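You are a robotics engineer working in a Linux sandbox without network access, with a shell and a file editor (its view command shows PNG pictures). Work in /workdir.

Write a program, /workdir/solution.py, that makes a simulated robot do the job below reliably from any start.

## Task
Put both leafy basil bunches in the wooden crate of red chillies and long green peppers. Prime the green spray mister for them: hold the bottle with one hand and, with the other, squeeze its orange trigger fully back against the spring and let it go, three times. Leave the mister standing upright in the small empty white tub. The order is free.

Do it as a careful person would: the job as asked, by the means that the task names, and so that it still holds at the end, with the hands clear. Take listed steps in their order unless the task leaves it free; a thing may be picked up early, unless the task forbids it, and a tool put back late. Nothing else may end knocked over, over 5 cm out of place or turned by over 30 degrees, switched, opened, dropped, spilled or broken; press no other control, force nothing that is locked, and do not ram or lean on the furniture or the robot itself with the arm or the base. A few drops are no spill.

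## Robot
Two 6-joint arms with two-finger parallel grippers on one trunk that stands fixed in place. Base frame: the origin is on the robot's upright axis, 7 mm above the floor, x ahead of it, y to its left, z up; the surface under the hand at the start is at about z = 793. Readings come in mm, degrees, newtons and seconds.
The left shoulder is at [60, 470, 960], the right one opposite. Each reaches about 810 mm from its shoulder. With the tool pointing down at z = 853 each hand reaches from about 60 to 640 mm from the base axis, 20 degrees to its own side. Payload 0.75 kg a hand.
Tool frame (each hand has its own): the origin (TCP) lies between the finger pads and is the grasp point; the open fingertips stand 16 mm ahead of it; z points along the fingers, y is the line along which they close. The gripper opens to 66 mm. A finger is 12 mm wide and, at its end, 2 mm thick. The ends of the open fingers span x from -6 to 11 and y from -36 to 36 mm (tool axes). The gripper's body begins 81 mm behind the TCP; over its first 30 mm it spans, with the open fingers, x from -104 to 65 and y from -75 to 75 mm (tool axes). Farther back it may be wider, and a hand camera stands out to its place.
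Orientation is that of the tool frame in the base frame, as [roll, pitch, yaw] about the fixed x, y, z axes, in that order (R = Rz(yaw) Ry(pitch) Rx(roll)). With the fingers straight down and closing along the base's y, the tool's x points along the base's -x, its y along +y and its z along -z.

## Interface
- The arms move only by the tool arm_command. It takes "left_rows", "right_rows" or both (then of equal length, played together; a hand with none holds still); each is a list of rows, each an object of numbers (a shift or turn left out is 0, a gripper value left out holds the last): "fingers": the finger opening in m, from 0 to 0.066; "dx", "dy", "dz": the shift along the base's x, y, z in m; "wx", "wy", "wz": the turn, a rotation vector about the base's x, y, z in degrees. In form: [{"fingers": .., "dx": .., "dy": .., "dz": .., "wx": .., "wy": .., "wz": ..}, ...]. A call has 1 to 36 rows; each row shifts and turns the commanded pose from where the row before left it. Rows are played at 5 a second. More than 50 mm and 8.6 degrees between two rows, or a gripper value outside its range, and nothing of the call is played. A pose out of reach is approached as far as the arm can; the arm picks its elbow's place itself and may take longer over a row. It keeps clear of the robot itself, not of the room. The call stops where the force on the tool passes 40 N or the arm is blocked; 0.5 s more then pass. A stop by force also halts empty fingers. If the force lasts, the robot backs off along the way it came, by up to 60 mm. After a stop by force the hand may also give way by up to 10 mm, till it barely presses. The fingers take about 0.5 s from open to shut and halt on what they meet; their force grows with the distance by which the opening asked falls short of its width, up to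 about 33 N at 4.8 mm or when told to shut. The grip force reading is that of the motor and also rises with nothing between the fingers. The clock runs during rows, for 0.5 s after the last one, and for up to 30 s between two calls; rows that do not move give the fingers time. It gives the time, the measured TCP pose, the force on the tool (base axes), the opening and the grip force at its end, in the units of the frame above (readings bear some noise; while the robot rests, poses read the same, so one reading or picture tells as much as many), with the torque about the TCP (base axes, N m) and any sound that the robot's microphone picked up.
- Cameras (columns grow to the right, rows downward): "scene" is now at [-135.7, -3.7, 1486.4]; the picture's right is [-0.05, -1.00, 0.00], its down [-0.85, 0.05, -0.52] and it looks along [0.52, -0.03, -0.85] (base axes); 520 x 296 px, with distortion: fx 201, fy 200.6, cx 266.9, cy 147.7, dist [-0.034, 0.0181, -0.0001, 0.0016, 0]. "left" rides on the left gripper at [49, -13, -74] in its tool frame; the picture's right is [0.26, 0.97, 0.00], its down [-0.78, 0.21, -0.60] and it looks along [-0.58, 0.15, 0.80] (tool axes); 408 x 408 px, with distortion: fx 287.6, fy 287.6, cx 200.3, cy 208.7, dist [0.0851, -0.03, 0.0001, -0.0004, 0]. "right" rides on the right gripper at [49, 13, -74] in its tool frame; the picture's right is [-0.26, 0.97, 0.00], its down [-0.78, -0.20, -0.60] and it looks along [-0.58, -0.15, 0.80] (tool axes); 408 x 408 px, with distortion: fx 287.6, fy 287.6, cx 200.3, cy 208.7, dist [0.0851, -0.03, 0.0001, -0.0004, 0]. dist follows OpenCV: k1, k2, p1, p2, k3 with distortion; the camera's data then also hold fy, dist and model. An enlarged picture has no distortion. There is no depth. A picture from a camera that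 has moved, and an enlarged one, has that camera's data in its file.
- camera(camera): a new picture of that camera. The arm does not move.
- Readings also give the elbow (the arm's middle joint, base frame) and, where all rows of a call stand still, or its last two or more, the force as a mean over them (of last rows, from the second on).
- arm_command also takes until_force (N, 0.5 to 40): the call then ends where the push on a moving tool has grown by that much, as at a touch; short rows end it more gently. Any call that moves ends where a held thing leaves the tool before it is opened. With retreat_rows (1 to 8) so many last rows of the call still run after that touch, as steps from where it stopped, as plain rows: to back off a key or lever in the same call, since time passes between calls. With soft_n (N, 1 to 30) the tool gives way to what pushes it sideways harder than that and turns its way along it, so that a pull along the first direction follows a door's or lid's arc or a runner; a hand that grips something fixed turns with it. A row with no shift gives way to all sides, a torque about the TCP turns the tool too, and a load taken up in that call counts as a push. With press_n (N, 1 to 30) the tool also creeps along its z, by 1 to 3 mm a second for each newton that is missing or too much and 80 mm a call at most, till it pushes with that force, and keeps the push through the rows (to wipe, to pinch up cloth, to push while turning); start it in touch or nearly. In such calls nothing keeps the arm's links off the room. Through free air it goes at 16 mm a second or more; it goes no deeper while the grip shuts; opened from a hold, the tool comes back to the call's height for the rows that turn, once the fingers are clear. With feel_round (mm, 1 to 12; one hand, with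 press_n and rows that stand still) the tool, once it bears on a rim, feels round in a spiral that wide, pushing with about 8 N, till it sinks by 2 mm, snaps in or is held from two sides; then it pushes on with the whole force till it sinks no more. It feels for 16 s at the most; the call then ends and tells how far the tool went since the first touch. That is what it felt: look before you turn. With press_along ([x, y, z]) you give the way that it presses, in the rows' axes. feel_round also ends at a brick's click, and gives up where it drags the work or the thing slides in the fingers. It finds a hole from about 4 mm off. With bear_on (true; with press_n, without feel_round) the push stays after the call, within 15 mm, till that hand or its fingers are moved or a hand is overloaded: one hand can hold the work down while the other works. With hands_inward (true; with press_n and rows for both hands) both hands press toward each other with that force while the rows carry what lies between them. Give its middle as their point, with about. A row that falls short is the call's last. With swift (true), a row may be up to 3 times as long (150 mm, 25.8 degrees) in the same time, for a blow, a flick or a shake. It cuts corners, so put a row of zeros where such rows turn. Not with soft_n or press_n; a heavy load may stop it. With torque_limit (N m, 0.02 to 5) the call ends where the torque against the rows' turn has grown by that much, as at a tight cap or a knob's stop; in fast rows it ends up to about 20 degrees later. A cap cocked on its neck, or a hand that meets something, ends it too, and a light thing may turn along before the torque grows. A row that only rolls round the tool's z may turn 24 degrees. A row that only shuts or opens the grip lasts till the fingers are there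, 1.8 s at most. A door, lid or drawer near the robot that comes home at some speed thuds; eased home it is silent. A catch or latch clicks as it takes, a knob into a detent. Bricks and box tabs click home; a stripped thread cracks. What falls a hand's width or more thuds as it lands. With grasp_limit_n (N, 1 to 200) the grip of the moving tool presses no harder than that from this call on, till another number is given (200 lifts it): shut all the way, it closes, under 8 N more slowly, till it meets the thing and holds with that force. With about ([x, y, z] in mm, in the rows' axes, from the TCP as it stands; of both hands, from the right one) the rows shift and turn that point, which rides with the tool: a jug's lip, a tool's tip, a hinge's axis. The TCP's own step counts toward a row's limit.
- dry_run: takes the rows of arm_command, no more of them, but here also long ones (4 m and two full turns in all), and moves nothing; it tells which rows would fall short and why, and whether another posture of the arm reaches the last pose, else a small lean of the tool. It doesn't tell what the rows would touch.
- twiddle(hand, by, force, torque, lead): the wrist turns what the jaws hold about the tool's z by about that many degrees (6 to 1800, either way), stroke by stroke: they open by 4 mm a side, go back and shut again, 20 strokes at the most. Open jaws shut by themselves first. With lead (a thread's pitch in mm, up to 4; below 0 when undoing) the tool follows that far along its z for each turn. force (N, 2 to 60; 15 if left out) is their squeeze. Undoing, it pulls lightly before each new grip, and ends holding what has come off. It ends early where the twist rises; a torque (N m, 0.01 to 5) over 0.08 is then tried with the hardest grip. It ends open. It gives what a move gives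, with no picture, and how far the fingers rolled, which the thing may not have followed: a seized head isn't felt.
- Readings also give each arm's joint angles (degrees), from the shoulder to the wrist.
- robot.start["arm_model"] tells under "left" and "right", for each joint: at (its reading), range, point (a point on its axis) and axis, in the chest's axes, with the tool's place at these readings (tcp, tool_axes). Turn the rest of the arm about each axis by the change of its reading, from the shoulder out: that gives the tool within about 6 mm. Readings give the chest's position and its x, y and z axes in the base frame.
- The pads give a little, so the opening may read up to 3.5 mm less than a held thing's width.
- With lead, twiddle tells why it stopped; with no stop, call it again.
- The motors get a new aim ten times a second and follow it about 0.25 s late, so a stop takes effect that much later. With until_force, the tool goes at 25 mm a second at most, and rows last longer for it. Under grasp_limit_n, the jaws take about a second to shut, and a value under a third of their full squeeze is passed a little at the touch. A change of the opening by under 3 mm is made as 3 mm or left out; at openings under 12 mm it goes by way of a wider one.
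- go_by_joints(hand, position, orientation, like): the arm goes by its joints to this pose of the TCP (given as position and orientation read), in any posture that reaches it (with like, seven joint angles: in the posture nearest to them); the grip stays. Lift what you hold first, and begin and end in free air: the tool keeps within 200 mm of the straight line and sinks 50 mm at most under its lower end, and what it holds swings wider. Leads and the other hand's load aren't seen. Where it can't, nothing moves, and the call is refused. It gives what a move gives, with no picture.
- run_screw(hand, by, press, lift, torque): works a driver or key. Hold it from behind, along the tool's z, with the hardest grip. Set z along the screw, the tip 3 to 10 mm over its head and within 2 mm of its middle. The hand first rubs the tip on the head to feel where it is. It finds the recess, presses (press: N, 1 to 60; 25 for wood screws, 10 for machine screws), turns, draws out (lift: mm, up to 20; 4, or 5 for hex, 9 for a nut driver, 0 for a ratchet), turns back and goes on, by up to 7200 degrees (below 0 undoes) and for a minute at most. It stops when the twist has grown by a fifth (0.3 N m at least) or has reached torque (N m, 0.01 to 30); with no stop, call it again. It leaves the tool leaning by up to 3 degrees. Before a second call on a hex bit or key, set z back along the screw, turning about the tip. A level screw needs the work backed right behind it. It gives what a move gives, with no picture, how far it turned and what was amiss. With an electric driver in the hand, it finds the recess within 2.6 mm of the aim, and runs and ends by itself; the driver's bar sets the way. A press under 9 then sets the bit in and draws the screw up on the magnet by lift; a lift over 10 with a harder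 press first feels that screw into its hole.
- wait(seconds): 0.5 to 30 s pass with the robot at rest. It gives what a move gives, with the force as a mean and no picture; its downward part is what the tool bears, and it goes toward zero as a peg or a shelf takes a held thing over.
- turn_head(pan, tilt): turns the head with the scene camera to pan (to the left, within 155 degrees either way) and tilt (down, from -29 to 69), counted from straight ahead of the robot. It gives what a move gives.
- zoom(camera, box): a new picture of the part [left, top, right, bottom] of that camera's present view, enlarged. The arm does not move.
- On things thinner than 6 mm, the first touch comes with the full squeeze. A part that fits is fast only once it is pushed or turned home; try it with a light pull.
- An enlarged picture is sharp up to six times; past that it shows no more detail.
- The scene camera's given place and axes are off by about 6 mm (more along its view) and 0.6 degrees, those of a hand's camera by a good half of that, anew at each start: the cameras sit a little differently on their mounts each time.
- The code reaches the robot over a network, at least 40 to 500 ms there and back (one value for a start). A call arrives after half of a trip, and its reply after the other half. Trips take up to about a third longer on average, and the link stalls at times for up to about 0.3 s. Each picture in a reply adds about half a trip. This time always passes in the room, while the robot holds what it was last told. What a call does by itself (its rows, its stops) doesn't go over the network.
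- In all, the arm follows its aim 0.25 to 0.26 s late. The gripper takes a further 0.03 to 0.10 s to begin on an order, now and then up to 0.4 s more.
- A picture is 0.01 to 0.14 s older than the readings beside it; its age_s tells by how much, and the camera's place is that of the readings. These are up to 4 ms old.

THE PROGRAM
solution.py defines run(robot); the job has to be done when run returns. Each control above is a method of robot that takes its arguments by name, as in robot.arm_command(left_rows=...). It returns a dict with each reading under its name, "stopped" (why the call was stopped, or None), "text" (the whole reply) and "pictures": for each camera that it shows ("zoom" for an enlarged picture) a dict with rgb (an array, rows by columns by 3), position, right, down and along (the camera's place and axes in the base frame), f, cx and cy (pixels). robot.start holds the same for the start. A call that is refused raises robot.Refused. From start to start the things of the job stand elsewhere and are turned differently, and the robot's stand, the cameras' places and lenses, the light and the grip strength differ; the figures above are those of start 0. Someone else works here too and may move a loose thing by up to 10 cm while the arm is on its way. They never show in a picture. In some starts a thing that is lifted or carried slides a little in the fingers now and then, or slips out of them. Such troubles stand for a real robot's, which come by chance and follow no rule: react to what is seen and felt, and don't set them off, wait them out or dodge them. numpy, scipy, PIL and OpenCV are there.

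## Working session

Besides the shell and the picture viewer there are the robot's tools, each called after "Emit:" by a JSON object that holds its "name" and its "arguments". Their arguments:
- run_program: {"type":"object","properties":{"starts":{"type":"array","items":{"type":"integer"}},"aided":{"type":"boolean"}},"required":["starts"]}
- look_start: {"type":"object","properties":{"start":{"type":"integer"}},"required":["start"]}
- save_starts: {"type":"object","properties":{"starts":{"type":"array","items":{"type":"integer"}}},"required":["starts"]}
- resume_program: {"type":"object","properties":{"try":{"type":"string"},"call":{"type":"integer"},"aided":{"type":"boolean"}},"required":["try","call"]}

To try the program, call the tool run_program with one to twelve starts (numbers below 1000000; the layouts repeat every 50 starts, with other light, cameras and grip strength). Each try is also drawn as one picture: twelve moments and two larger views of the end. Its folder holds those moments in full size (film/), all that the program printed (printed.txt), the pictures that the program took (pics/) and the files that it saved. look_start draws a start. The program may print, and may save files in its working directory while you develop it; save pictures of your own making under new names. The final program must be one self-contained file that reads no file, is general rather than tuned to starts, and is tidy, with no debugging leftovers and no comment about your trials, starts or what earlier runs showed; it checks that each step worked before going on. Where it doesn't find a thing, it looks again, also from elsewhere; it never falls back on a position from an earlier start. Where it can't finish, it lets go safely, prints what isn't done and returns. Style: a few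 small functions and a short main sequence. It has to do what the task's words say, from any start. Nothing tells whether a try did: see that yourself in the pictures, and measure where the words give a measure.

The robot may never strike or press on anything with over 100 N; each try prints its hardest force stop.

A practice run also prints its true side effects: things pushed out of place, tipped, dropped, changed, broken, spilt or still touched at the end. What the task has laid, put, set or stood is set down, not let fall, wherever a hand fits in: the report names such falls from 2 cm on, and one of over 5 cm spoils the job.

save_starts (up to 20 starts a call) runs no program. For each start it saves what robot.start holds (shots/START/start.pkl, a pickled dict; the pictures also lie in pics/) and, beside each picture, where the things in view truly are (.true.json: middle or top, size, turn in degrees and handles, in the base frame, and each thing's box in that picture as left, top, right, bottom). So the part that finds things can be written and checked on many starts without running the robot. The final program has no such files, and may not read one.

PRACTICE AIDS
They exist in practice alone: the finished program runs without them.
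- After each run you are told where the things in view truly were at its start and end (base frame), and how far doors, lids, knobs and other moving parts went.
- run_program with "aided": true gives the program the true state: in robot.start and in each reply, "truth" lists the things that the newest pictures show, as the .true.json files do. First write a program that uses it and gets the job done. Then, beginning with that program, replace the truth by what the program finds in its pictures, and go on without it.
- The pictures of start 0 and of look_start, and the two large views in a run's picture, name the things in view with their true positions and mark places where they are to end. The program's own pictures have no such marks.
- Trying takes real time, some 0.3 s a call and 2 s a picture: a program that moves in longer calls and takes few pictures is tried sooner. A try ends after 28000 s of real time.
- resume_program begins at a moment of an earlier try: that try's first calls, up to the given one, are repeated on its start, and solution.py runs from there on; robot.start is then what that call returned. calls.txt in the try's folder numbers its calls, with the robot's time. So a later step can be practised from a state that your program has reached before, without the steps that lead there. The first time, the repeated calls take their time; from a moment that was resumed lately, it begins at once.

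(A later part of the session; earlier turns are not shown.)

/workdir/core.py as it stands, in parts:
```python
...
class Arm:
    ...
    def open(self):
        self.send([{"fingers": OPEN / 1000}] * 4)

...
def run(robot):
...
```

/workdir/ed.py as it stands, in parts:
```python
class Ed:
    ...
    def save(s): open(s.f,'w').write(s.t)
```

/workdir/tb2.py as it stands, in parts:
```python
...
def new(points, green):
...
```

```bash
cd /workdir && sed -n 1,520p solution.py
```

```text
"""Puts the basil in the chilli crate, primes the mister and stands it in the white tub.

Lengths are in mm, angles in degrees. The head camera surveys the table before each step. Each hand then
finds its work with its own camera, by fitting the outline of a solid model to the picture.
"""
from collections import namedtuple
from contextlib import contextmanager, suppress
from copy import copy
from itertools import product

import cv2
import numpy as np
from scipy.optimize import least_squares
from scipy.spatial import ConvexHull
from scipy.spatial.transform import Rotation

UP = np.array([0.0, 0.0, 1.0])
ROUGH_LEVEL = 800
TRAVEL_HEIGHT = 1140
OPEN = 66
GENTLY, FIRMLY, HARDEST = 10, 20, 200
BUNCHES, STROKES = 2, 3
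MOST_STEPS, MOST_RETRIES = 20, 4
GREEN, ORANGE, WHITE, PALE, RED, WOOD, DARK = range(7)


class Trouble(Exception):
    """A step did not go as planned."""


class Stop(Trouble):
    """An arm stopped short; near full stretch, friction alone can do that."""


class Slip(Trouble):
    """A hand lost what it held."""


def require(condition, complaint):
    if not condition:
        raise Trouble(complaint)


# ---------------------------------------------------------------- geometry

class Pose(namedtuple("Pose", "at axes")):
    def place(self, points):
        return np.asarray(points) @ self.axes.T + self.at

    def __matmul__(self, other):
        return Pose(self.place(other.at), self.axes @ other.axes)

    def inverse(self):
        return Pose(-self.at @ self.axes, self.axes.T)

    def shifted(self, x=0, y=0, z=0):
        """Moved along its own axes."""
        return Pose(self.place((x, y, z)), self.axes)

    def moved(self, step):
        return Pose(self.at + step, self.axes)

    def raised(self, height):
        return self.moved(height * UP)

    def at_height(self, z):
        return self.raised(z - self.at[2])

    def distance(self, other):
        return np.linalg.norm(self.at - other.at)

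    @property
    def yaw(self):
        return np.degrees(np.arctan2(self.axes[1, 0], self.axes[0, 0]))

    @property
    def tilt(self):
        return np.degrees(np.arccos(np.clip(self.axes[2, 2], -1, 1)))

    @property
    def upright(self):
        return self.tilt < 10


def turn(axes, *degrees):
    return Rotation.from_euler(axes, np.squeeze(degrees), degrees=True).as_matrix()


def wrap(angle, period=360):
    return (angle + period / 2) % period - period / 2


def standing(x, y, z, yaw):
    return Pose(np.array([x, y, z], float), turn("z", yaw))


def pointing(heading, lean, roll=0):
    """Tool axes that lean from straight down toward a heading; at roll 180 the camera is on top."""
    return turn("ZYZ", heading, 180 - lean, roll)


# ---------------------------------------------------------------- solid models, made of convex parts

Part = namedtuple("Part", "colour corners faces")
Model = namedtuple("Model", "name least_score parts")


def part(colour, *rings):
    hull = ConvexHull(np.vstack(rings))
    return Part(colour, hull.points[hull.vertices], np.unique(hull.equations.round(3), axis=0))


def oval(z, a, b, power=2.0):
    angles = (np.arange(24) + 0.5) * np.pi / 12
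    circle = np.c_[np.cos(angles), np.sin(angles)]
    return np.c_[np.sign(circle) * abs(circle) ** (2 / power) * (a, b), np.full(24, z)]


def rounded(z, a, b, radius):
    ring = oval(z, radius, radius)
    return ring + np.sign(ring) * (a - radius, b - radius, 0)


def slab(*profile):
    return [(x, side * y, z) for x, y, z in profile for side in (-1, 1)]


MISTER = Model("mister", 0.3, [
    part(GREEN, oval(0, 38, 24, 2.4), oval(6, 40, 26, 2.4), oval(78, 40, 26, 2.4), oval(100, 34, 23, 2.3),
         oval(138, 14, 14)),
    part(GREEN, oval(133, 13.3, 13.3), oval(162, 13.3, 13.3)),
    part(ORANGE, oval(162, 16.3, 16.3), oval(180, 16.3, 16.3)),
    part(ORANGE, oval(178, 10, 10), oval(193, 10, 10)),
    part(WHITE, slab((-19, 12, 190.5), (-33.5, 11.5, 208), (-23.5, 12.5, 218), (-23.5, 10.5, 221),
                     (42.5, 10.5, 224), (44.5, 12, 220), (42.5, 12, 202))),
    part(WHITE, slab((-38, 12, 181.5), (-33, 12, 181.5), (-18, 12, 191.5), (-33.5, 11.5, 208))),
    part(ORANGE, slab((44, 8, 206), (59, 8, 206), (59, 8, 220), (44, 8, 220))),
    part(ORANGE, slab((35, 7, 198), (41, 7, 198), (46.5, 7, 174), (44, 7, 155), (40, 7, 155)))])
TUB = Model("tub", 0.22, [part(WHITE, rounded(51, 69, 54, 13), rounded(55, 69, 54, 13)),
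                          part(PALE, rounded(0, 55, 38, 12), rounded(45, 62, 45, 13))])
CRATE = Model("crate", 0.2, [part(WOOD, [(x, y, z) for x, y in ((97, 166), (-108, 184), (-108, -163), (102, -183))
                                         for z in (0, 78)])])
CRATE_LOAD = part(GREEN, list(product((-113, 113), (-140, 177), (40, 120))))
BUNCH = Model("heart of a bunch", 0, [part(GREEN, oval(0, 32, 16), oval(40, 32, 16), oval(60, 15, 6))])
TOMATO = Model("tomato", 0.3, [part(RED, oval(0, 20, 20), oval(20, 40, 40), oval(45, 43, 43), oval(66, 28, 28))])
DISPLAY = Model("produce behind the crate's row", 0, [
    part(ORANGE, np.vstack([oval(0, 125, 125), oval(190, 125, 125)]) + (215, -175, 0)),
    part(ORANGE, list(product((150, 350), (-250, 350), (0, 235)))),
    part(GREEN, list(product((175, 350), (-900, -250), (0, 170))))])
FINGERS = Model("fingers", 0, [part(DARK, list(product((-3.75, 7), (34 * side, 38.5 * side), [16])),
                                    list(product((-26, 20.5), (40 * side, 62.5 * side), [-45])))
                               for side in (-1, 1)])

# Balls (x, y, z, radius) that fill the open hand and the mister.
HAND_BALLS = np.array([(x, side * y, z, radius) for side in (-1, 1) for x, y, z, radius in [
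    (0, 36, 11, 5), (0, 43, -15, 10), (-3, 49, -45, 17), (0, 56, -92, 22), (0, 0, -110, 40), (50, 10, -90, 24),
    (-80, 12, -105, 27), (0, 0, -155, 45), (0, 0, -200, 40)]])
MISTER_BALLS = np.array([(x, y, 5, 8) for x, y, _ in oval(0, 34, 20)]
                        + [(0, 0, 50, 38), (0, 0, 110, 30), (-15, 0, 200, 24), (38, 0, 200, 24)])


def resting(spot, yaw, tip):
    """The mister with its middle over a spot on the table, tipped this far onto a flat side."""
    axes = turn("ZX", yaw, tip)
    return Pose(spot - axes[:, 2] * (110, 110, 0) + 26 * abs(axes[2, 1]) * UP, axes)


def clearance(centres, radii, things):
    """The least gap between these balls and any of the (model, pose) pairs."""
    gaps = [(pose.inverse().place(centres) @ piece.faces[:, :3].T + piece.faces[:, 3]).max(1) - radii
            for model, pose in things for piece in model.parts]
    return np.min(gaps)


# ---------------------------------------------------------------- seeing

def ramp(value, low, high):
    return np.clip((value - low) / (high - low), 0, 1)


def colours(rgb):
    """How much each pixel looks like each of the named colours, from 0 to 1."""
    rgb = cv2.GaussianBlur(rgb.astype(np.float32), (0, 0), 0.7)
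    hue = cv2.cvtColor(rgb, cv2.COLOR_RGB2HSV)[..., 0]
    red, green, blue = rgb.transpose(2, 0, 1)
    most, least = rgb.max(2), rgb.min(2)
    vivid = (most - least) / (most + 12)
    light = least / max(np.percentile(least, 99.5), 120)
    return np.stack([ramp((green - np.maximum(red, blue)) / (most + 12), 0.03, 0.25),
                     ramp(abs(wrap(hue - 33)), 22, 14) * ramp(vivid, 0.2, 0.6) * ramp(red, 30, 70),
                     ramp(light, 0.25, 1.0) * ramp(vivid, 0.4, 0.2),
                     ramp(light, 0.15, 0.75),
                     ramp(abs(wrap(hue + 5)), 22, 14) * ramp(vivid, 0.3, 0.5),
                     ramp(abs(wrap(hue - 32)), 25, 17) * ramp(vivid, 0.1, 0.28),
                     ramp(np.log(most + 8), np.log(150), np.log(25))]).astype(np.float32)


class View:
    """An undistorted picture with its camera."""

    def __init__(self, picture):
        self.eye = np.array(picture["position"], float)
        self.axes = np.array([picture[name] for name in ("right", "down", "along")], float)
        self.lens = np.array([[picture["f"], 0, picture["cx"]],
                              [0, picture.get("fy", picture["f"]), picture["cy"]], [0, 0, 1]])
        self.rgb = np.ascontiguousarray(picture["rgb"])
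        self.size = self.rgb.shape[1::-1]
        if "dist" in picture:
            maps = cv2.initUndistortRectifyMap(self.lens, np.array(picture["dist"], float), None, self.lens,
                                               self.size, cv2.CV_32FC1)
            self.rgb = cv2.remap(self.rgb, *maps, cv2.INTER_LINEAR, borderMode=cv2.BORDER_REPLICATE)
        self.colours = colours(self.rgb)
        self.blurred = {}
        self.usable = np.pad(np.ones_like(self.rgb[3:-3, 3:-3, 0]), 3)

    def without(self, parts, pose, margin):
        """The same view, blind where these parts are."""
        view = copy(self)
        view.usable = self.usable.copy()
        for piece in parts:
            corners = pose.place(piece.corners)
            ring = cv2.convexHull(self.pixels(corners).round().astype(np.int32))
            cv2.fillConvexPoly(view.usable, ring, 0)
            cv2.polylines(view.usable, [ring], True, 0, int(2 * margin * self.scale(corners.mean(0))) + 1)
        return view

    def pixels(self, points):
        seen = (np.asarray(points) - self.eye) @ self.axes.T
        return seen[..., :2] / np.maximum(seen[..., 2:], 5) * self.lens.diagonal()[:2] + self.lens[:2, 2]

    def shows(self, pixels):
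        columns, rows = np.moveaxis(np.clip(pixels, 0, np.subtract(self.size, 1)).astype(int), -1, 0)
        return self.usable[rows, columns] > 0

    def scale(self, point):
        return self.lens[0, 0] / max((point - self.eye) @ self.axes[2], 30)

    def sample(self, colour, pixels, blur):
        blur = 2 ** (round(2 * np.log2(max(blur, 0.7))) / 2)
        if (colour, blur) not in self.blurred:
            self.blurred[colour, blur] = cv2.GaussianBlur(self.colours[colour], (0, 0), blur)
        return cv2.remap(self.blurred[colour, blur], pixels.astype(np.float32), None, cv2.INTER_LINEAR,
                         borderMode=cv2.BORDER_REPLICATE)


def crossing(piece, eye, points):
    """Where the sight lines to the points enter and leave a part, as fractions of their length."""
    slope = (points - eye) @ piece.faces[:, :3].T + 1e-9
    meets = -(piece.faces[:, :3] @ eye + piece.faces[:, 3]) / slope
    return np.where(slope < 0, meets, 0).max(1), np.where(slope > 0, meets, np.inf).min(1)


def outline(model, pose, view, spacing=4):
    """For each part: its colour, the visible points of its outline and the way out in the picture there."""
    eye = pose.inverse().place(view.eye)
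    edges = []
    for piece in model.parts:
        corners = pose.place(piece.corners)
        flat = view.pixels(corners)
        ring = cv2.convexHull(flat.astype(np.float32), returnPoints=False).ravel()
        ring = np.append(ring, ring[0])
        sides = np.diff(flat[ring], axis=0)
        way = np.append(0, np.cumsum(np.hypot(*sides.T)))
        marks = np.arange(0, way[-1], max(spacing * view.scale(corners.mean(0)), way[-1] / 400))
        points = np.transpose([np.interp(marks, way, values) for values in piece.corners[ring].T])
        sides = sides[np.searchsorted(way, marks, "right") - 1]
        outward = sides[:, ::-1] * (1, -1) / np.hypot(*sides.T)[:, None]
        shown = np.ones(len(points), bool)
        for other in model.parts:
            if other is not piece:
                enter, leave = crossing(other, eye, points)
                shown &= (enter > leave) | ((enter > 0.995) & (other.colour != piece.colour))
        if shown.any():
            edges.append((piece.colour, points[shown], outward[shown]))
    return edges


def contrast(edges, view, places, axes, blur):
    """The mean colour step across the outline, for many poses at once."""
    total, count = 0, 0
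    for colour, points, outward in edges:
        world = points @ np.swapaxes(axes, -1, -2) + places[:, None]
        flat = view.pixels(world)
        wide = max(blur * view.scale(world[0].mean(0)), 0.8)
        inner, outer = (view.sample(colour, flat + side * wide * outward, wide) for side in (-1.5, 1.5))
        shown = view.shows(flat)
        total += ((inner - outer) * shown).sum(1)
        count += shown.mean(0).sum()
    return total / max(count, 0.4 * sum(len(points) for _, points, _ in edges))


def fit(model, view, guess, shift, swing, blurs=(6, 4, 3, 2, 1.4, 1, 0.7)):
    """The best pose and its score, about as far from the guess as shift and swing allow on each axis."""
    random = np.random.default_rng(0)
    middle = np.mean([piece.corners.mean(0) for piece in model.parts], axis=0)
    spread = np.append(shift, np.radians(swing))

    def posed(steps):
        axes = Rotation.from_rotvec((steps * spread)[..., 3:]).as_matrix() @ guess.axes
        return Pose(guess.at + (steps * spread)[..., :3] + (guess.axes - axes) @ middle, axes)

    best, scatter = np.zeros(6), np.eye(6)
    for blur in blurs:
        edges = outline(model, posed(best), view)
        for _ in range(4):
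            steps = random.multivariate_normal(best, scatter, 300)
            merit = contrast(edges, view, *posed(steps), blur) - 0.003 * (steps ** 2).sum(1)
            elite = steps[np.argsort(-merit)[:30]]
            scatter = 0.25 * scatter + 0.75 * (elite - best).T @ (elite - best) / 30
            best = elite.mean(0)
    return posed(best), float(contrast(edges, view, *posed(best[None]), 1.4)[0])


def best_fit(model, view, guesses, shift, swing):
    pose, score = max((fit(model, view, guess, shift, swing) for guess in guesses), key=lambda found: found[1])
    return pose if score > model.least_score else None


def scan(model, view, stances, farthest):
    """The likeliest few poses of the model in any of these stances, on the table as far ahead as told."""
    near = np.array(list(product(range(-36, 40, 8), range(-36, 40, 8), [0])))
    seeds = []
    for x, y, stance in product(np.arange(farthest - 40, 180, -80), range(-520, 441, 80), stances):
        pose = stance.moved((x, y, 0))
        merit = contrast(outline(model, pose, view, 8), view, pose.at + near, pose.axes[None], 4)
        seeds.append((merit.max(), pose.moved(near[merit.argmax()])))
    seeds.sort(key=lambda seed: -seed[0])
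    return [pose for _, pose in seeds[:6]]


def green_map(view, frame, xs, ys):
    """A 3 mm grid of points in the frame's plane, and which of them look green."""
    x, y = np.meshgrid(np.arange(*xs, 3), np.arange(*ys, 3))
    points = frame.place(np.dstack([x, y, 0 * x]))
    pixels = view.pixels(points)
    green = (view.sample(GREEN, pixels, 0.7) > 0.3) & view.shows(pixels)
    return points, cv2.morphologyEx(green.astype(np.uint8), cv2.MORPH_CLOSE, np.ones((3, 3))) > 0


def bunch_pose(patch):
    """The middle of a patch of points, heading toward its thin end."""
    spread = (patch - patch.mean(0))[:, :2]
    along = np.linalg.eigh(spread.T @ spread)[1][:, 1]
    x, y = along if np.mean((spread @ along) ** 3) > 0 else -along
    return standing(*patch.mean(0), np.degrees(np.arctan2(y, x)))


def bunches(points, green):
    """Splits a green map into patches the size of a bunch."""
    found, unclaimed = [], green
    while len(found) < 6 and (density := cv2.GaussianBlur(unclaimed.astype(float), (0, 0), 5)).max() > 0.6:
        away = np.linalg.norm(points - points.reshape(-1, 3)[density.argmax()], axis=-1)
        found.append(bunch_pose(points[unclaimed & (away < 42)]))
        unclaimed = unclaimed & (away > 45)
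    for length in (45, 55, 65, 75, 85, 85):
        reach = [np.linalg.norm(pose.inverse().place(points) / (length, 42, 1), axis=-1) for pose in found]
        patches = [points[green & (own < 1) & (own <= np.min(reach, axis=0))] for own in reach]
        found = [bunch_pose(patch) for patch in patches if len(patch)]
    return found


class Head:
    def __init__(self, robot):
        self.robot, self.pan, self.whole, self.misplaced = robot, None, None, np.zeros(3)

    def look(self, points, pan=0):
        """An enlarged picture of the region that holds the points."""
        if pan != self.pan:
            self.robot.turn_head(pan=pan, tilt=50)
            self.pan, self.whole = pan, View(self.robot.camera(camera="scene")["pictures"]["scene"])
        pixels = np.clip(self.whole.pixels(points), 0, self.whole.size)
        box = [int(value) for value in (*pixels.min(0), *pixels.max(0))]
        view = View(self.robot.zoom(camera="scene", box=box)["pictures"]["zoom"])
        view.eye += self.misplaced
        return view

    def look_at(self, pose):
        return self.look(pose.at + list(product((-90, 90), (-120, 120), (0, 300))))


# ---------------------------------------------------------------- moving

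class Arm:
    DRAG = np.array([0.12, 1.05, 0.35, 0.15, 0.2, 0.15])  # how far friction makes each joint trail its command
    LEAST_BEND = 30
    SLOWEST = 4

    def __init__(self, robot, side):
        self.robot, self.side = robot, side
        model = robot.start["arm_model"][side]
        joints = np.array([*model["point"][1::2], model["tcp"]])
        self.shoulder = joints[0] + robot.start["chest position"]
        self.skew = np.zeros(6)
        self.links = np.linalg.norm(np.diff(joints, axis=0), axis=1)
        self.rest = Pose(np.array([280, 1.1 * self.shoulder[1], TRAVEL_HEIGHT + 20]), pointing(0, 0))
        self.darkness = [View(robot.start["pictures"][side]).colours[DARK]]
        self.read(robot.start)
        self.reset()

    @property
    def pose(self):
        return self.frames(self.joints + self.skew)[2]

    def read(self, reply):
        axes = turn("xyz", *reply[self.side + "_orientation"])
        self.joints = self.angles(Pose(np.array(reply[self.side + "_position"]), axes))
        self.width = reply[self.side + "_grip_width"]

    def reset(self):
        self.command, self.heading = self.joints, np.zeros(6)

    def send(self, rows, **options):
        reply = self.robot.arm_command(**{self.side + "_rows": rows}, **options)
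        self.read(reply)
        if reply["stopped"] or ("dx" in rows[0] and "out of reach" in reply["text"]):
            self.reset()
            reason = reply["stopped"] or f"the {self.side} arm fell short"
            raise (Slip if "left the tool" in reason else Stop)(reason)
        return reply

    def angles(self, pose):
        """The joint angles for a pose, with the elbow up."""
        upper, fore, hand = self.links
        x, y, z = wrist = pose.place((0, 0, -hand)) - self.shoulder
        bend = np.arccos(np.clip((wrist @ wrist - upper ** 2 - fore ** 2) / (2 * upper * fore), -1, 1))
        lift = np.arctan2(np.hypot(x, y), z) - np.arctan2(fore * np.sin(bend), upper + fore * np.cos(bend))
        swing, lift, bend = np.degrees([np.arctan2(y, x), lift, bend])
        twist = Rotation.from_matrix(turn("ZY", swing, lift + bend).T @ pose.axes)
        return np.append((swing, lift, bend), twist.as_euler("ZYZ", degrees=True))

    def frames(self, angles):
        """The poses of the elbow, the wrist and the tool at these joint angles."""
        upper, fore, hand = self.links
        elbow = Pose(self.shoulder, turn("ZY", *angles[:2])).shifted(z=upper)
        wrist = Pose(elbow.at, elbow.axes @ turn("y", angles[2])).shifted(z=fore)
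        return elbow, wrist, Pose(wrist.at, wrist.axes @ turn("ZYZ", *angles[3:])).shifted(z=hand)

    def reaches(self, pose, leeway=0):
        _, lift, bend, roll, pitch, spin = self.angles(pose)
        return min(78 - lift, bend - self.LEAST_BEND, 145 - bend, pitch - 15, 121 - pitch,
                   160 - abs(roll), 160 - abs(spin)) >= -leeway

    def strain(self, pose):
        """Grows as the arm straightens, where friction reads as a large force."""
        return max(50 - self.angles(pose)[2], 0)

    def leaned(self, pose):
        """The pose, with the wrist leaned toward the shoulder as far as it takes to reach it."""
        swing = self.angles(pose)[0]
        for lean in range(0, 80, 2):
            leaning = Pose(pose.at, turn("ZYZ", swing, -lean, -swing) @ pose.axes)
            angles = self.angles(leaning)
            if angles[2] >= self.LEAST_BEND and angles[4] < 121:
                break
        return leaning

    def clearance(self, pose, things):
        elbow, wrist, _ = self.frames(self.angles(pose))
        centres = np.vstack([pose.place(HAND_BALLS[:, :3]), np.linspace(elbow.at, wrist.at, 8)])
        return clearance(centres, np.append(HAND_BALLS[:, 3], [35] * 8), things)

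    def path(self, waypoints, pace):
        """Poses along straight lines, with the hand turning the way that its joints allow."""
        for start, end in zip(waypoints, waypoints[1:]):
            first, last = self.angles(start), self.angles(end)
            count = int(max(start.distance(end), 4 * abs(last - first).max()) / pace) + 1
            for share in np.arange(1, count + 1) / count:
                yield Pose(start.at + share * (end.at - start.at), self.frames(first + share * (last - first))[2].axes)

    def rows_to(self, command):
        start, end = self.frames(self.command)[2], self.frames(command)[2]
        shift = (end.at - start.at) / 1000
        spin = Rotation.from_matrix(end.axes @ start.axes.T).as_rotvec(degrees=True)
        count = int(max(np.linalg.norm(shift) / 0.045, np.linalg.norm(spin) / 8)) + 1
        self.command = command
        return [dict(zip(("dx", "dy", "dz", "wx", "wy", "wz"), (np.append(shift, spin) / count).tolist()))] * count

    def follow(self, *waypoints, pace=25, start=None):
        """Moves through the waypoints, with each joint's command leading by as much as friction holds it back."""
        start = start or self.pose
        angles = self.angles(start)
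        require(all(self.reaches(pose, 12) for pose in waypoints), f"the {self.side} arm does not reach")
        self.command, rows = self.joints + np.clip(self.command - self.joints, -5, 5), []
        for pose in self.path([start, *waypoints], pace):
            step = wrap(self.angles(pose) - angles)
            heading = np.clip(self.heading + step / 0.05, -1, 1)
            taut = self.command + (heading - self.heading) * self.DRAG
            if abs(taut - self.command).max() > 1:
                rows += self.rows_to(taut)
            rows += self.rows_to(taut + step)
            angles, self.heading = angles + step, heading
        for first in range(0, len(rows), 36):
            self.send(rows[first:first + 36])

    def go(self, goal, pace=20, within=2):
        """Moves to the goal and corrects what is left; after one stop it tries again slowly."""
        left_over = [np.inf]
        while left_over[-1] > within and len(left_over) < 5:
            try:
                self.follow(goal, pace=pace)
            except Stop:
                if pace == self.SLOWEST:
                    raise
                pace, left_over = self.SLOWEST, [np.inf]
            left_over.append(self.pose.distance(goal))
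            if left_over[-1] > max(0.7 * left_over[-2], within + 6):
                self.send(self.rows_to(self.joints + self.heading * self.DRAG))  # stops pressing
                raise Trouble(f"the {self.side} arm is held back")

    def creep(self, goal, within=1.5):
        """Moves near things: in short stretches, each of which is checked."""
        for pose in list(self.path([self.pose, goal], 20))[:-1]:
            self.go(pose, pace=8, within=7)
        self.go(goal, pace=8, within=within)

    def travel(self, goal):
        """Goes up, across above everything on the table, and down."""
        ends = [self.leaned(end.at_height(max(TRAVEL_HEIGHT, end.at[2]))) for end in (self.pose, goal)]
        self.follow(*ends, pace=30)
        self.go(goal, within=10)
```

```bash
cd /workdir && sed -n 520,1021p solution.py
```

```text
        self.go(goal, within=10)

    @contextmanager
    def carrying(self, way):
        """If a carry along these poses fails with the load still in hand, takes it back to the first one."""
        try:
            yield
        except Trouble as trouble:
            if self.width > 10 and not isinstance(trouble, Slip):
                reached = np.argmin([self.pose.distance(pose) for pose in way])
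                for pose in way[reached::-1]:
                    self.go(pose, pace=8, within=7)
            raise
        require(self.width > 10, f"the {self.side} hand lost its load")

    def set_down(self, height):
        """Lowers the load from about this height, until the hand no longer follows its command."""
        self.go(self.pose.raised(min(14 - height, -4)), pace=8, within=5)
        aim = self.pose
        for _ in range(20):
            self.follow(aim.raised(-3), start=aim)
            aim = aim.raised(-3)
            if self.pose.at[2] - aim.at[2] > 6:
                return

    def shut(self, force, width=0):
        return self.send([{"fingers": width / 1000}, {}, {}], grasp_limit_n=force)

    def open(self):
        self.send([{"fingers": OPEN / 1000}] * 4)

    def look(self):
        """A picture from the open hand, with the camera's place corrected by where it sees the fingers."""
        picture = self.robot.camera(camera=self.side)["pictures"][self.side]
        view, blend = View(picture), View(picture)
        self.darkness.append(view.colours[DARK])
        blend.colours[DARK] = np.percentile(self.darkness, 30, axis=0)
        as_read = self.frames(self.joints)[2]
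        fingers, _ = fit(FINGERS, blend, as_read, (4, 4, 4), (0.3, 0.3, 0.3), (3, 2, 1.4, 1, 0.7, 0.5))
        correction = self.pose @ Pose(fingers.at, as_read.axes).inverse()
        view.eye, view.axes = correction.place(view.eye), view.axes @ correction.axes.T
        return view.without(FINGERS.parts, self.pose, 1)

    def withdraw(self):
        """Opens the hand, backs it out and takes it out of the head camera's way."""
        if self.width < OPEN - 2:
            self.open()
        if self.pose.at[2] < TRAVEL_HEIGHT - 90:
            self.creep(self.leaned(self.pose.shifted(z=-60)), within=7)
        if self.pose.distance(self.rest) > 50:
            self.travel(self.rest)


# ---------------------------------------------------------------- what is on the table

class Table:
    """The robot's parts, where the things were last seen, and how far the job has got."""

    def __init__(self, robot):
        self.head, self.left, self.right = Head(robot), Arm(robot, "left"), Arm(robot, "right")
        self.level, self.calibrated = ROUGH_LEVEL, False
        self.crate = self.tub = self.mister = self.tomato = None
        self.loose, self.covers = [], []
        self.packed = self.strokes = self.troubles = 0

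    def views(self):
        """The whole table first, then other looks for whatever that did not show."""
        for ys, pan in ((-520, 560), 0), ((-650, 50), -20), ((-100, 600), 20):
            yield self.head.look(list(product((260, 640), ys, (self.level, self.level + 60))), pan)
        for arm in (self.right, self.left):
            arm.travel(lookout(arm, np.array([400, arm.shoulder[1] / 4, self.level]), 0))
            view = arm.look()
            arm.withdraw()
            yield view

    def find(self, model, view, last, yaws, tips=(0,)):
        """The model where it was last seen, or else anywhere in the crate's row."""
        pose = last and best_fit(model, view, [last.at_height(self.level)], (6, 6, 1), (0.5, 0.5, 3))
        if not pose or pose.distance(last) > 5 or abs(wrap(pose.yaw - last.yaw)) > 3:
            farthest, guesses = self.crate.at[0] + 160 if self.crate else 600, []
            for tip in tips:
                guesses += scan(model, view, [resting(self.level * UP, yaw, tip) for yaw in yaws], farthest)
            pose = best_fit(model, view, guesses, (10, 10, 1), (3, 3, 12) if any(tips) else (0.5, 0.5, 12))
        return standing(*pose.at[:2], self.level, pose.yaw) if pose and pose.upright else pose

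    def find_mister(self, view, last):
        """After a trouble, or where it is not seen standing, the mister may also lie on either side."""
        upright = not self.troubles and self.find(MISTER, view, last, range(0, 360, 30))
        return upright or self.find(MISTER, view, None, range(0, 360, 15), (0, -90, 90))

    def survey(self):
        last = copy(self)
        self.crate = self.tub = self.mister = self.tomato = cover = None
        self.loose = []
        for view in self.views():
            self.crate = self.crate or self.find(CRATE, view, last.crate, range(-15, 16, 5))
            self.mister = self.mister or self.find_mister(view, last.mister)
            if not (self.crate and self.mister):
                continue
            rest = self.beside_crate_and_mister(view, 4)
            self.tub = self.tub or self.find(TUB, rest, last.tub, range(0, 180, 20))
            self.tomato = self.tomato or self.find(TOMATO, rest, last.tomato, [0])
            self.loose = max(self.loose, self.basil(view), key=len)
            if cover is None:
                cover = self.count_packed()
            if self.tub and len(self.loose) + self.packed >= BUNCHES:
                return
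        require(self.crate and self.tub and self.mister, "the crate, the tub or the mister is not to be seen")

    def beside_crate_and_mister(self, view, margin):
        return view.without([CRATE_LOAD], self.crate, margin).without(MISTER.parts, self.mister, margin)

    def basil(self, view, but=()):
        """The bunches outside the crate: green that belongs to neither the peppers nor the bottle."""
        for known in but:
            view = view.without(BUNCH.parts, known, 15)
        green = green_map(self.beside_crate_and_mister(view, 8), self.crate.raised(33), (-220, 130), (-800, 400))
        return [bunch.raised(-33) for bunch in bunches(*green)]

    def count_packed(self):
        """Counts a bunch in when it has newly covered the chillies, whose back and front half are noted."""
        view = self.head.look_at(self.crate.shifted(y=-80))
        cover = [9 * green_map(view, self.crate.raised(80), xs, (-150, -50))[1].sum() for xs in ((0, 150), (-130, 0))]
        if self.covers:
            self.packed += int(np.clip((sum(cover) - sum(self.covers[-1])) / 1500, -1, 1))
        self.covers.append(np.array(cover))
        return cover

    def things(self, but=None):
        known = [(CRATE, self.crate), (DISPLAY, self.crate), (TUB, self.tub), (MISTER, self.mister),
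                 (TOMATO, self.tomato), *((BUNCH, pose) for pose in self.loose)]
        return [(model, pose) for model, pose in known if pose and pose is not but]

    def by_cost(self, options):
        """Options that begin with their cost, cheapest first; after a trouble, others get their turn."""
        spread = np.random.default_rng(self.troubles).uniform(0, 8 * self.troubles, len(options))
        return sorted([(cost + extra, *rest) for (cost, *rest), extra in zip(options, spread)], key=lambda one: one[0])

    def mister_in_tub(self):
        return bool(self.mister and self.tub) and self.mister.upright and self.mister.distance(self.tub) < 25


def lookout(arm, target, aside):
    """A high pose on the arm's side of the target, from which the hand's camera faces it."""
    x, y, _ = target - arm.shoulder
    toward = standing(*arm.shoulder[:2], TRAVEL_HEIGHT - 30, np.degrees(np.arctan2(y, x)))
    at = toward.place((np.clip(np.hypot(x, y) - 170, 200, 500), aside, 0))
    x, y, z = target - at
    return arm.leaned(Pose(at, pointing(np.degrees(np.arctan2(y, x)), np.degrees(np.arctan2(np.hypot(x, y), -z)) - 30)))


def calibrate(table):
    """Finds the table's height and how joints and head camera are off, from the hands' views of mister and tub."""
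    mister, arms, looks = table.mister, (table.left, table.right), []
    tub = mister.inverse() @ table.tub
    pair = Model("mister or tub", 0.25, MISTER.parts + [part(one.colour, tub.place(one.corners)) for one in TUB.parts])
    for index, arm in enumerate(arms):
        for aside in (-130, 0, 130):
            arm.travel(lookout(arm, mister.place(tub.at / 3 + 100 * UP), aside))
            looks.append((index, arm.joints, arm.pose.inverse() @ sight(pair, arm.look(), mister, 16, (3, 3, 3))))
        arm.withdraw()
    ray = mister.at - table.head.whole.eye

    def misfits(errors):
        x, y, z, yaw = errors[:4]
        true = standing(*(mister.at + ray / ray[2] * z + (x, y, 0)), mister.yaw + yaw)
        yield errors / ([10, 10, 10, 1] + [1.5, 0.4, 0.4, 4, 4, 4] * 2)
        for index, joints, seen in looks:
            as_read, hand = (arms[index].frames(joints + skew)[2] for skew in (0, errors[4:].reshape(2, 6)[index]))
            gap = true.raised(100).inverse() @ hand @ seen.shifted(z=100)
            yield from (gap.at / 3, Rotation.from_matrix(gap.axes).as_rotvec(True) / 0.7, (hand.at - as_read.at) / 10)

    errors = least_squares(lambda guess: np.concatenate(list(misfits(guess))), np.zeros(16), loss="soft_l1").x
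    table.left.skew, table.right.skew = errors[4:].reshape(2, 6)
    table.head.misplaced[:2], table.level, table.calibrated = errors[:2], mister.at[2] + errors[2], True
    table.covers.clear()


def sight(model, view, guess, shift, swing):
    """Where a view shows the model that is expected near the guess."""
    guesses = [guess] + [guess.moved(step) for step in shift * np.vstack([np.eye(3), -np.eye(3)])]
    pose = best_fit(model, view, guesses, shift * np.ones(3), swing)
    require(pose, f"the {model.name} is not where it was")
    return pose


# ---------------------------------------------------------------- basil

def basil_grips(bunch):
    """Grips from above, each with a cost for how far it is from upright and square at the balance point."""
    leans = [(0, 0), *product((8, 15, 25), range(0, 360, 45))]
    spots = [(0, 16, 0), (25, -4, 0), (15, 24, 0), (25, 22, 9), (25, 22, -9)]
    for flip, askew, (lean, heading) in product((0, 180), range(-36, 37, 12), leans):
        axes = pointing(heading, lean, heading - bunch.yaw - flip - askew)
        uneven = 20 * abs(axes[2, 1])
        for cost, along, aside in spots:
            yield cost + lean + uneven ** 2 + askew ** 2 / 6, Pose(bunch.place((along, aside, 22 + uneven)), axes)


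def basil_options(table):
    """Each (cost, bunch, arm, grip) that would bring a bunch into the crate or nearer to it."""
    direct = crate_places(table, table.right)
    for bunch in table.loose:
        arms = [(0, table.left)]
        if direct or handover_places(table, bunch)[0].at[1] > bunch.at[1] + 50:
            arms.append((5 if direct else 30, table.right))
        for (arm_cost, arm), (grip_cost, grip) in product(arms, basil_grips(bunch)):
            yield arm_cost + grip_cost + bunch.distance(table.crate) / 3, bunch, arm, grip


def plan_basil(table):
    """The handiest (bunch, arm, grip) that leaves room around the hand, or None."""
    best, least = None, np.inf
    for cost, bunch, arm, grip in table.by_cost(list(basil_options(table))):
        if cost < least and arm.reaches(grip):
            room = min(arm.clearance(pose, table.things(but=bunch)) for pose in [grip, *basil_lookouts(arm, grip)])
            cost += arm.strain(grip) + max(abs(arm.angles(grip)[5]) - 130, 0) + max(15 - room, 0) ** 2 / 4
            if room > -8 and cost < least:
                best, least = (bunch, arm, grip), cost
    return best


def basil_lookouts(arm, grip):
    return [arm.leaned(grip.shifted(x=ahead, z=-back)) for ahead, back in ((40, 135), (25, 80))]


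def crate_places(table, arm):
    """The poses within reach that lay a bunch on the freer half of the chillies, clear of the produce behind."""
    back, front = table.covers[-1] - table.covers[0]
    spot = table.crate.place((-40, -76, 66) if back > front + 500 else (35, -74, 77))
    places = [Pose(spot, table.crate.axes @ turn("xy", pitch, -lean) @ pointing(side, 0))
              for pitch, lean, side in product(range(-16, 17, 8), range(-16, 17, 8), (-90, 90))]
    return [place for place in places if arm.reaches(place) and arm.clearance(place, [(DISPLAY, table.crate)]) > 25]


def handover_places(table, bunch):
    """A free place on the front of the table, as near the middle between the arms as can be."""
    def cost(spot):
        return abs(spot.at[1] - 20) + 10 * max(80 - clearance([spot.raised(40).at], 0, table.things(but=bunch)), 0)

    spot = min((table.crate.shifted(-65, y) for y in range(-260, -600, -15)), key=cost)
    return [table.right.leaned(Pose(spot.raised(25).at, pointing(heading, 0))) for heading in (0, 180)]


def take_bunch(table, bunch, arm, grip):
    """Grips the bunch after two closer looks."""
    hold, others = bunch.inverse() @ grip, [other for other in table.loose if other is not bunch]
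    for stage, move, tolerance in (0, arm.travel, 40), (1, arm.go, 20):
        move(basil_lookouts(arm, bunch @ hold)[stage])
        seen = min(table.basil(arm.look(), but=others), key=bunch.distance, default=None)
        require(seen and seen.distance(bunch) < tolerance, "the basil is not where it was")
        turned = wrap(seen.yaw - bunch.yaw, 180)
        bunch = standing(*seen.at, bunch.yaw + turned * (abs(turned) < tolerance))
    arm.go(arm.leaned((bunch @ hold).shifted(z=-60)))
    arm.creep(arm.leaned(bunch @ hold), within=4)
    arm.shut(GENTLY)
    require(arm.width > 15, "the hand missed the basil")


def let_go(arm, stems):
    """Leaves a laid bunch over its thin end, as the leaves can jam in the open hand, and feels if they did."""
    laid, away = arm.pose, np.copysign(28, stems[0])
    for dip in (0, 15, 22, 22):
        arm.open()
        steps = [(0, 0, dip), (away, 0, dip - 12), (away, 0, -68)]
        arm.follow(*(arm.leaned(laid.shifted(*step)) for step in steps), pace=8)
        with suppress(Slip):
            arm.shut(GENTLY, 32)
            if arm.width < 40:
                return
            arm.follow(laid, pace=8)
    raise Trouble("the basil sticks in the hand")


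def move_basil(table):
    """Takes a bunch to the crate, or to where the other hand can take it on."""
    if plan := plan_basil(table):
        carry_bunch(table, *plan)
    else:
        clear_mister(table)


def carry_bunch(table, bunch, arm, grip):
    take_bunch(table, bunch, arm, grip)
    stems = bunch.axes[:, 0] @ grip.axes  # the way that they point, in the hand's axes
    if places := crate_places(table, arm):
        _, peppers, up = (table.crate.axes @ turn("x", 10)).T  # the stems come to rest on the peppers
        place = max(places, key=lambda pose: np.sign(peppers @ pose.axes @ stems) + up @ pose.axes @ arm.pose.axes[2])
        height = 122
    else:
        place, height = min(handover_places(table, bunch), key=lambda pose: abs(arm.angles(pose)[5])), 100
    way = [arm.pose, *(arm.leaned(end.at_height(table.level + height)) for end in (arm.pose, place))]
    with arm.carrying(way):
        gripped = arm.width
        arm.go(way[1], pace=12, within=6)
        require(arm.width > gripped - 6.5, "the basil has swung down in the hand")
        arm.go(way[2], pace=18, within=12)
    with suppress(Slip):  # the bunch may come free as it touches down
        arm.follow(place, pace=8)
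    let_go(arm, stems)


# ---------------------------------------------------------------- mister

HEAD_GRIPS = [(lean + (180 - roll) / 15, Pose(199 * UP, pointing(side, lean, roll)).shifted(z=-8))
              for lean, roll, side in product((0, 15, 30, 45, 60, 70), (180, 0), (0, 180))]
NECK_GRIPS = [(lean / 3, Pose(np.array([-4.0, 0, 147]), pointing(side, lean, roll)).shifted(z=-4))
              for lean, roll, side in product((60, 75, 90), (180, 0), (-90, 90))]
BOTTLE_GRIP = Pose(np.array([-6.0, 0, 112]), pointing(0, 72, 180))


def trigger_grip(askew):
    """The hand from the side, between the neck's back and the trigger's tip; askew, they pass more freely."""
    front = 47 * np.cos(np.radians(askew)) + 7 * np.sin(np.radians(askew))
    return Pose(standing(0, 0, 153, -askew).place(((front - 16) / 2, 0, 0)),
                pointing(-90 - askew, 70, 180)).shifted(z=-5)


def approach(arm, mister, grip, stand_offs):
    """Brings the open hand to a grip on the mister, looking again from each (back, up) on the way."""
    def stand_off(back, height):
        return arm.leaned((mister @ grip).shifted(x=height, z=-back))

    arm.travel(stand_off(*stand_offs[0]))
    mister = sight(MISTER, arm.look(), mister, 8, (1, 1, 4))
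    for back, height in stand_offs[1:]:
        arm.go(stand_off(back, height), pace=12, within=3)
        mister = sight(MISTER, arm.look(), mister, 4, (1, 1, 2))
    arm.creep(mister @ grip)
    return mister


def mister_room(table, pose):
    return clearance(pose.place(MISTER_BALLS[:, :3]), MISTER_BALLS[:, 3], table.things(but=table.mister))


def routes(table, goal):
    """Clear ways for the mister to an upright goal, each with a cost: height and turning count."""
    mister = table.mister
    start, tip = mister.shifted(z=110).at_height(table.level).at, np.copysign(mister.tilt, mister.axes[2, 1])
    spin = wrap(goal.yaw - mister.yaw)
    for turning in (spin, spin - np.copysign(360, spin)):
        for height, via in product((45, 98, 120), ((start + goal.at) / 2, (goal.at[0], *start[1:]))):
            line = np.vstack([np.linspace(start, via, 8, endpoint=False), np.linspace(via, goal.at, 9)])
            route = [resting(spot, mister.yaw + share * turning, (1 - share) * tip).raised(height)
                     for spot, share in zip(line, np.linspace(0, 1, len(line)))]
            room = [mister_room(table, pose) for pose in route]
            if min(room) > np.clip(room[0] - 3, 3, 18):
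                yield height + abs(turning) / 10, route
                break


def plan_carry(table, goals):
    """The cheapest (grip, route) that the right arm can follow to one of the (cost, pose) goals."""
    arm, best, least = table.right, None, np.inf
    grips = HEAD_GRIPS if table.mister.upright else NECK_GRIPS
    options = [(goal_cost + route_cost + grip_cost, grip, route) for goal_cost, goal in goals
               for route_cost, route in routes(table, goal) for grip_cost, grip in grips]
    for cost, grip, route in table.by_cost(options):
        ends = [table.mister, route[-1].at_height(table.level)]
        if cost < least and all(arm.reaches(pose @ grip) for pose in ends + route[::-1]):
            cost += max(arm.strain(pose @ grip) for pose in (route[0], route[-1]))
            cost += 5 * max(25 - min(arm.clearance(end @ grip, table.things(but=table.mister)) for end in ends), 0)
            if cost < least:
                best, least = (grip, route), cost
    require(best, "the mister cannot be carried there")
    return best


def see_held(table, grip):
    """Where the head camera sees the mister that hangs in the right hand, and its view."""
    expected = table.right.pose @ grip.inverse()
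    view = table.head.look_at(expected.at_height(table.level))
    half_hidden = MISTER._replace(least_score=0.15)
    return sight(half_hidden, view, expected, np.array([2, 6, 10]), (4, 4, 4)), view


def land_mister(table, grip, goal, tub=None):
    """Holds the mister upright over the goal, or over the tub as it now stands, and sets it down."""
    arm = table.right
    for _ in range(3):
        held, view = see_held(table, grip)
        if tub:
            tub = sight(TUB, view.without(MISTER.parts, held, 3), tub, np.array([6, 6, 1]), (0.5, 0.5, 4))
            goal = Pose(tub.at, goal.axes)
        over = goal.at_height(held.at[2])
        if held.distance(over) < (4 if tub else 12) and held.tilt < 3:
            break
        arm.go(over @ held.inverse() @ arm.pose, pace=6)
    arm.set_down(held.at[2] - table.level)


def carry_mister(table, goals, tub=None):
    """Takes the mister to one of the goals; if that fails on the way, it is put back."""
    arm = table.right
    grip, route = plan_carry(table, goals)
    approach(arm, table.mister, grip, [(105, 40), (55, 10)])
    arm.shut(HARDEST)
    require(18 < arm.width < 36, "the hand missed the mister")
    way = [arm.pose, arm.pose.raised(route[-1].at[2] - table.level), *(pose @ grip for pose in route[1:])]
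    with arm.carrying(way):
        arm.go(way[1], pace=8, within=4)
        arm.follow(*way[2:], pace=16)
        land_mister(table, grip, route[-1], tub)


def stand_up(table):
    """Stands a fallen mister on a free part of the table."""
    spots = [table.crate.place((x, y, 0)) for x, y in product((-60, 0, 60), range(-280, -720, -60))]
    goals = [standing(*spot, yaw) for spot, yaw in product(spots, range(0, 360, 45))]
    carry_mister(table, [(goal.distance(table.mister) / 5, goal) for goal in goals if mister_room(table, goal) > 40])


def clear_mister(table):
    """Moves the mister along the table, away from the basil that it crowds."""
    require(min(map(table.mister.distance, table.loose)) < 200, "no hand gets at the basil")
    x, y, _ = table.crate.inverse().place(table.mister.at)
    spots = [table.crate.place((ahead, y - aside, 0)) for ahead in (x, -70) for aside in (130, 160)]
    carry_mister(table, [(0, Pose(spot, table.mister.axes)) for spot in spots])


def priming_cost(table, mister):
    """How awkward it is for the two hands to get at the mister in this pose."""
    grips = [(table.right, mister @ BOTTLE_GRIP), *((table.left, mister @ trigger_grip(askew)) for askew in (15, 40))]
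    if abs(wrap(mister.yaw - 82)) > 20 or not all(arm.reaches(grip) for arm, grip in grips):
        return np.inf
    room = min(arm.clearance(grip, table.things(but=table.mister)) for arm, grip in grips)
    return max(arm.strain(grip) for arm, grip in grips) + max(20 - room, 0) ** 2 / 8


def bring_mister(table):
    """Stands the mister beside the crate with its nozzle to the left, where both hands get at it."""
    goals = []
    for x, y, askew in product((-90, -70, -40, 0, 40), range(-240, -600, -20), (0, 10, 20)):
        place = standing(*table.crate.place((x, y, 0)), 90 - askew)
        if mister_room(table, place) > 20 and (cost := priming_cost(table, place)) < 28:
            goals.append((2 * cost + abs(place.at[1] + 90) / 3 + abs(x + 65) + askew, place))
    carry_mister(table, table.by_cost(goals)[:30])


def prime(table):
    """Holds the bottle with the right hand while the left one works the trigger."""
    left, right = table.left, table.right
    approach(right, table.mister, BOTTLE_GRIP, [(160, 85), (70, 0)])
    right.shut(FIRMLY)
    require(32 < right.width < 58, "the hand missed the bottle")
    mister = approach(left, table.mister, trigger_grip(40), [(135, 45), (75, 0), (40, 0)])
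    left.creep(mister @ trigger_grip(15))
    for _ in range(STROKES - table.strokes):
        require("click" in left.shut(HARDEST)["text"], "the trigger did not go fully back")
        table.strokes += 1
        left.open()
    left.creep(mister @ trigger_grip(40))


def stand_in_tub(table):
    goals = [(1.2 * abs(askew), standing(*table.tub.at, table.tub.yaw + flip + askew))
             for flip in (0, 180) for askew in (0, 12, -12, 24, -24)]
    carry_mister(table, goals, table.tub)


# ---------------------------------------------------------------- the job

def next_step(table):
    if not table.calibrated:
        return calibrate
    if not table.mister.upright:
        return stand_up
    if table.loose:
        return move_basil
    if table.strokes < STROKES:
        return prime if priming_cost(table, table.mister) < 35 else bring_mister
    return None if table.mister_in_tub() else stand_in_tub


def unfinished(table):
    goals = {"both basil bunches in the crate": table.packed >= BUNCHES and not table.loose,
             "three squeezes of the trigger": table.strokes >= STROKES,
             "the mister upright in the tub": table.mister_in_tub()}
    return [goal for goal, done in goals.items() if not done]


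def run(robot):
    table = Table(robot)
    for _ in range(MOST_STEPS):
        try:
            table.left.withdraw()
            table.right.withdraw()
            table.survey()
            if not (step := next_step(table)):
                break
            step(table)
            table.troubles = 0
        except (Trouble, robot.Refused) as trouble:
            print("Looking again:", trouble)
            table.troubles += 1
            if table.troubles > MOST_RETRIES:
                break
    for arm in (table.left, table.right):
        with suppress(Trouble, robot.Refused):
            arm.withdraw()
    print("Not done: " + ", ".join(unfinished(table)) if unfinished(table) else "Done.")
```

```bash
cd /workdir && python3 - <<'E'
from PIL import Image, ImageDraw
def sheet(run, names, out, w=630):
    ims=[]
    for n in names:
        im=Image.open(f'runs/{run}/pics/{n}.png').convert('RGB')
        s=min(w/im.width,300/im.height)
        im=im.resize((int(im.width*s),int(im.height*s)))
        ImageDraw.Draw(im).text((4,4),run[-7:]+' '+n,fill=(255,255,0))
        ims.append(im)
    H=max(i.height for i in ims)
    S=Image.new('RGB',(2*w,H*((len(ims)+1)//2)))
    for k,i in enumerate(ims): S.paste(i,((k%2)*w,(k//2)*H))
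    S.save(out)
sheet('048_start40',['041_zoom','061_zoom','092_zoom','126_zoom','149_zoom','179_zoom','208_zoom','330_zoom'],'view/fin40.png')
sheet('048_start48',['111_zoom','116_right','118_right','142_zoom','177_zoom','279_zoom'],'view/fin48.png')
E
cut -c1-60 runs/048_start40/calls.txt | awk 'NR>=30 && NR<=62' | tr '\n' ';'; echo; ls runs/048_start45/pics | grep png | tr '\n' ' '
```

```text
30 73.2 s arm_command;31 73.6 s zoom;32 80.5 s zoom;33 86.0 s arm_command;34 88.5 s arm_command;35 88.7 s camera;36 90.5 s arm_command;37 91.4 s arm_command;38 92.5 s arm_command;39 92.7 s camera;40 94.0 s arm_command;41 95.3 s arm_command;42 96.5 s arm_command;43 97.6 s arm_command;44 103.3 s arm_command;45 104.4 s arm_command;46 104.6 s zoom;47 120.2 s zoom;48 124.3 s arm_command;49 127.2 s arm_command;50 127.4 s camera;51 128.9 s arm_command;52 129.1 s camera;53 130.5 s arm_command;54 131.6 s arm_command;55 133.1 s arm_command;56 134.4 s arm_command;57 135.7 s arm_command;58 138.0 s arm_command;59 140.3 s arm_command;60 142.4 s arm_command;61 145.1 s arm_command;62 146.6 s arm_command;
000_left.png 000_right.png 000_scene.png 008_scene.png 009_zoom.png 010_zoom.png 015_left.png 019_left.png 023_left.png 030_right.png 034_right.png 038_right.png 042_zoom.png 043_zoom.png 048_left.png 050_left.png 074_zoom.png 075_zoom.png 079_left.png 082_left.png 089_zoom.png 090_zoom.png 094_left.png 099_left.png 121_zoom.png 122_zoom.png 126_right.png 129_right.png 137_zoom.png 154_zoom.png 155_zoom.png 158_right.png 162_right.png 172_left.png 175_left.png 177_left.png 214_zoom.png 215_zoom.png 219_right.png 221_right.png 231_zoom.png 233_zoom.png 249_zoom.png 250_zoom.png 
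```

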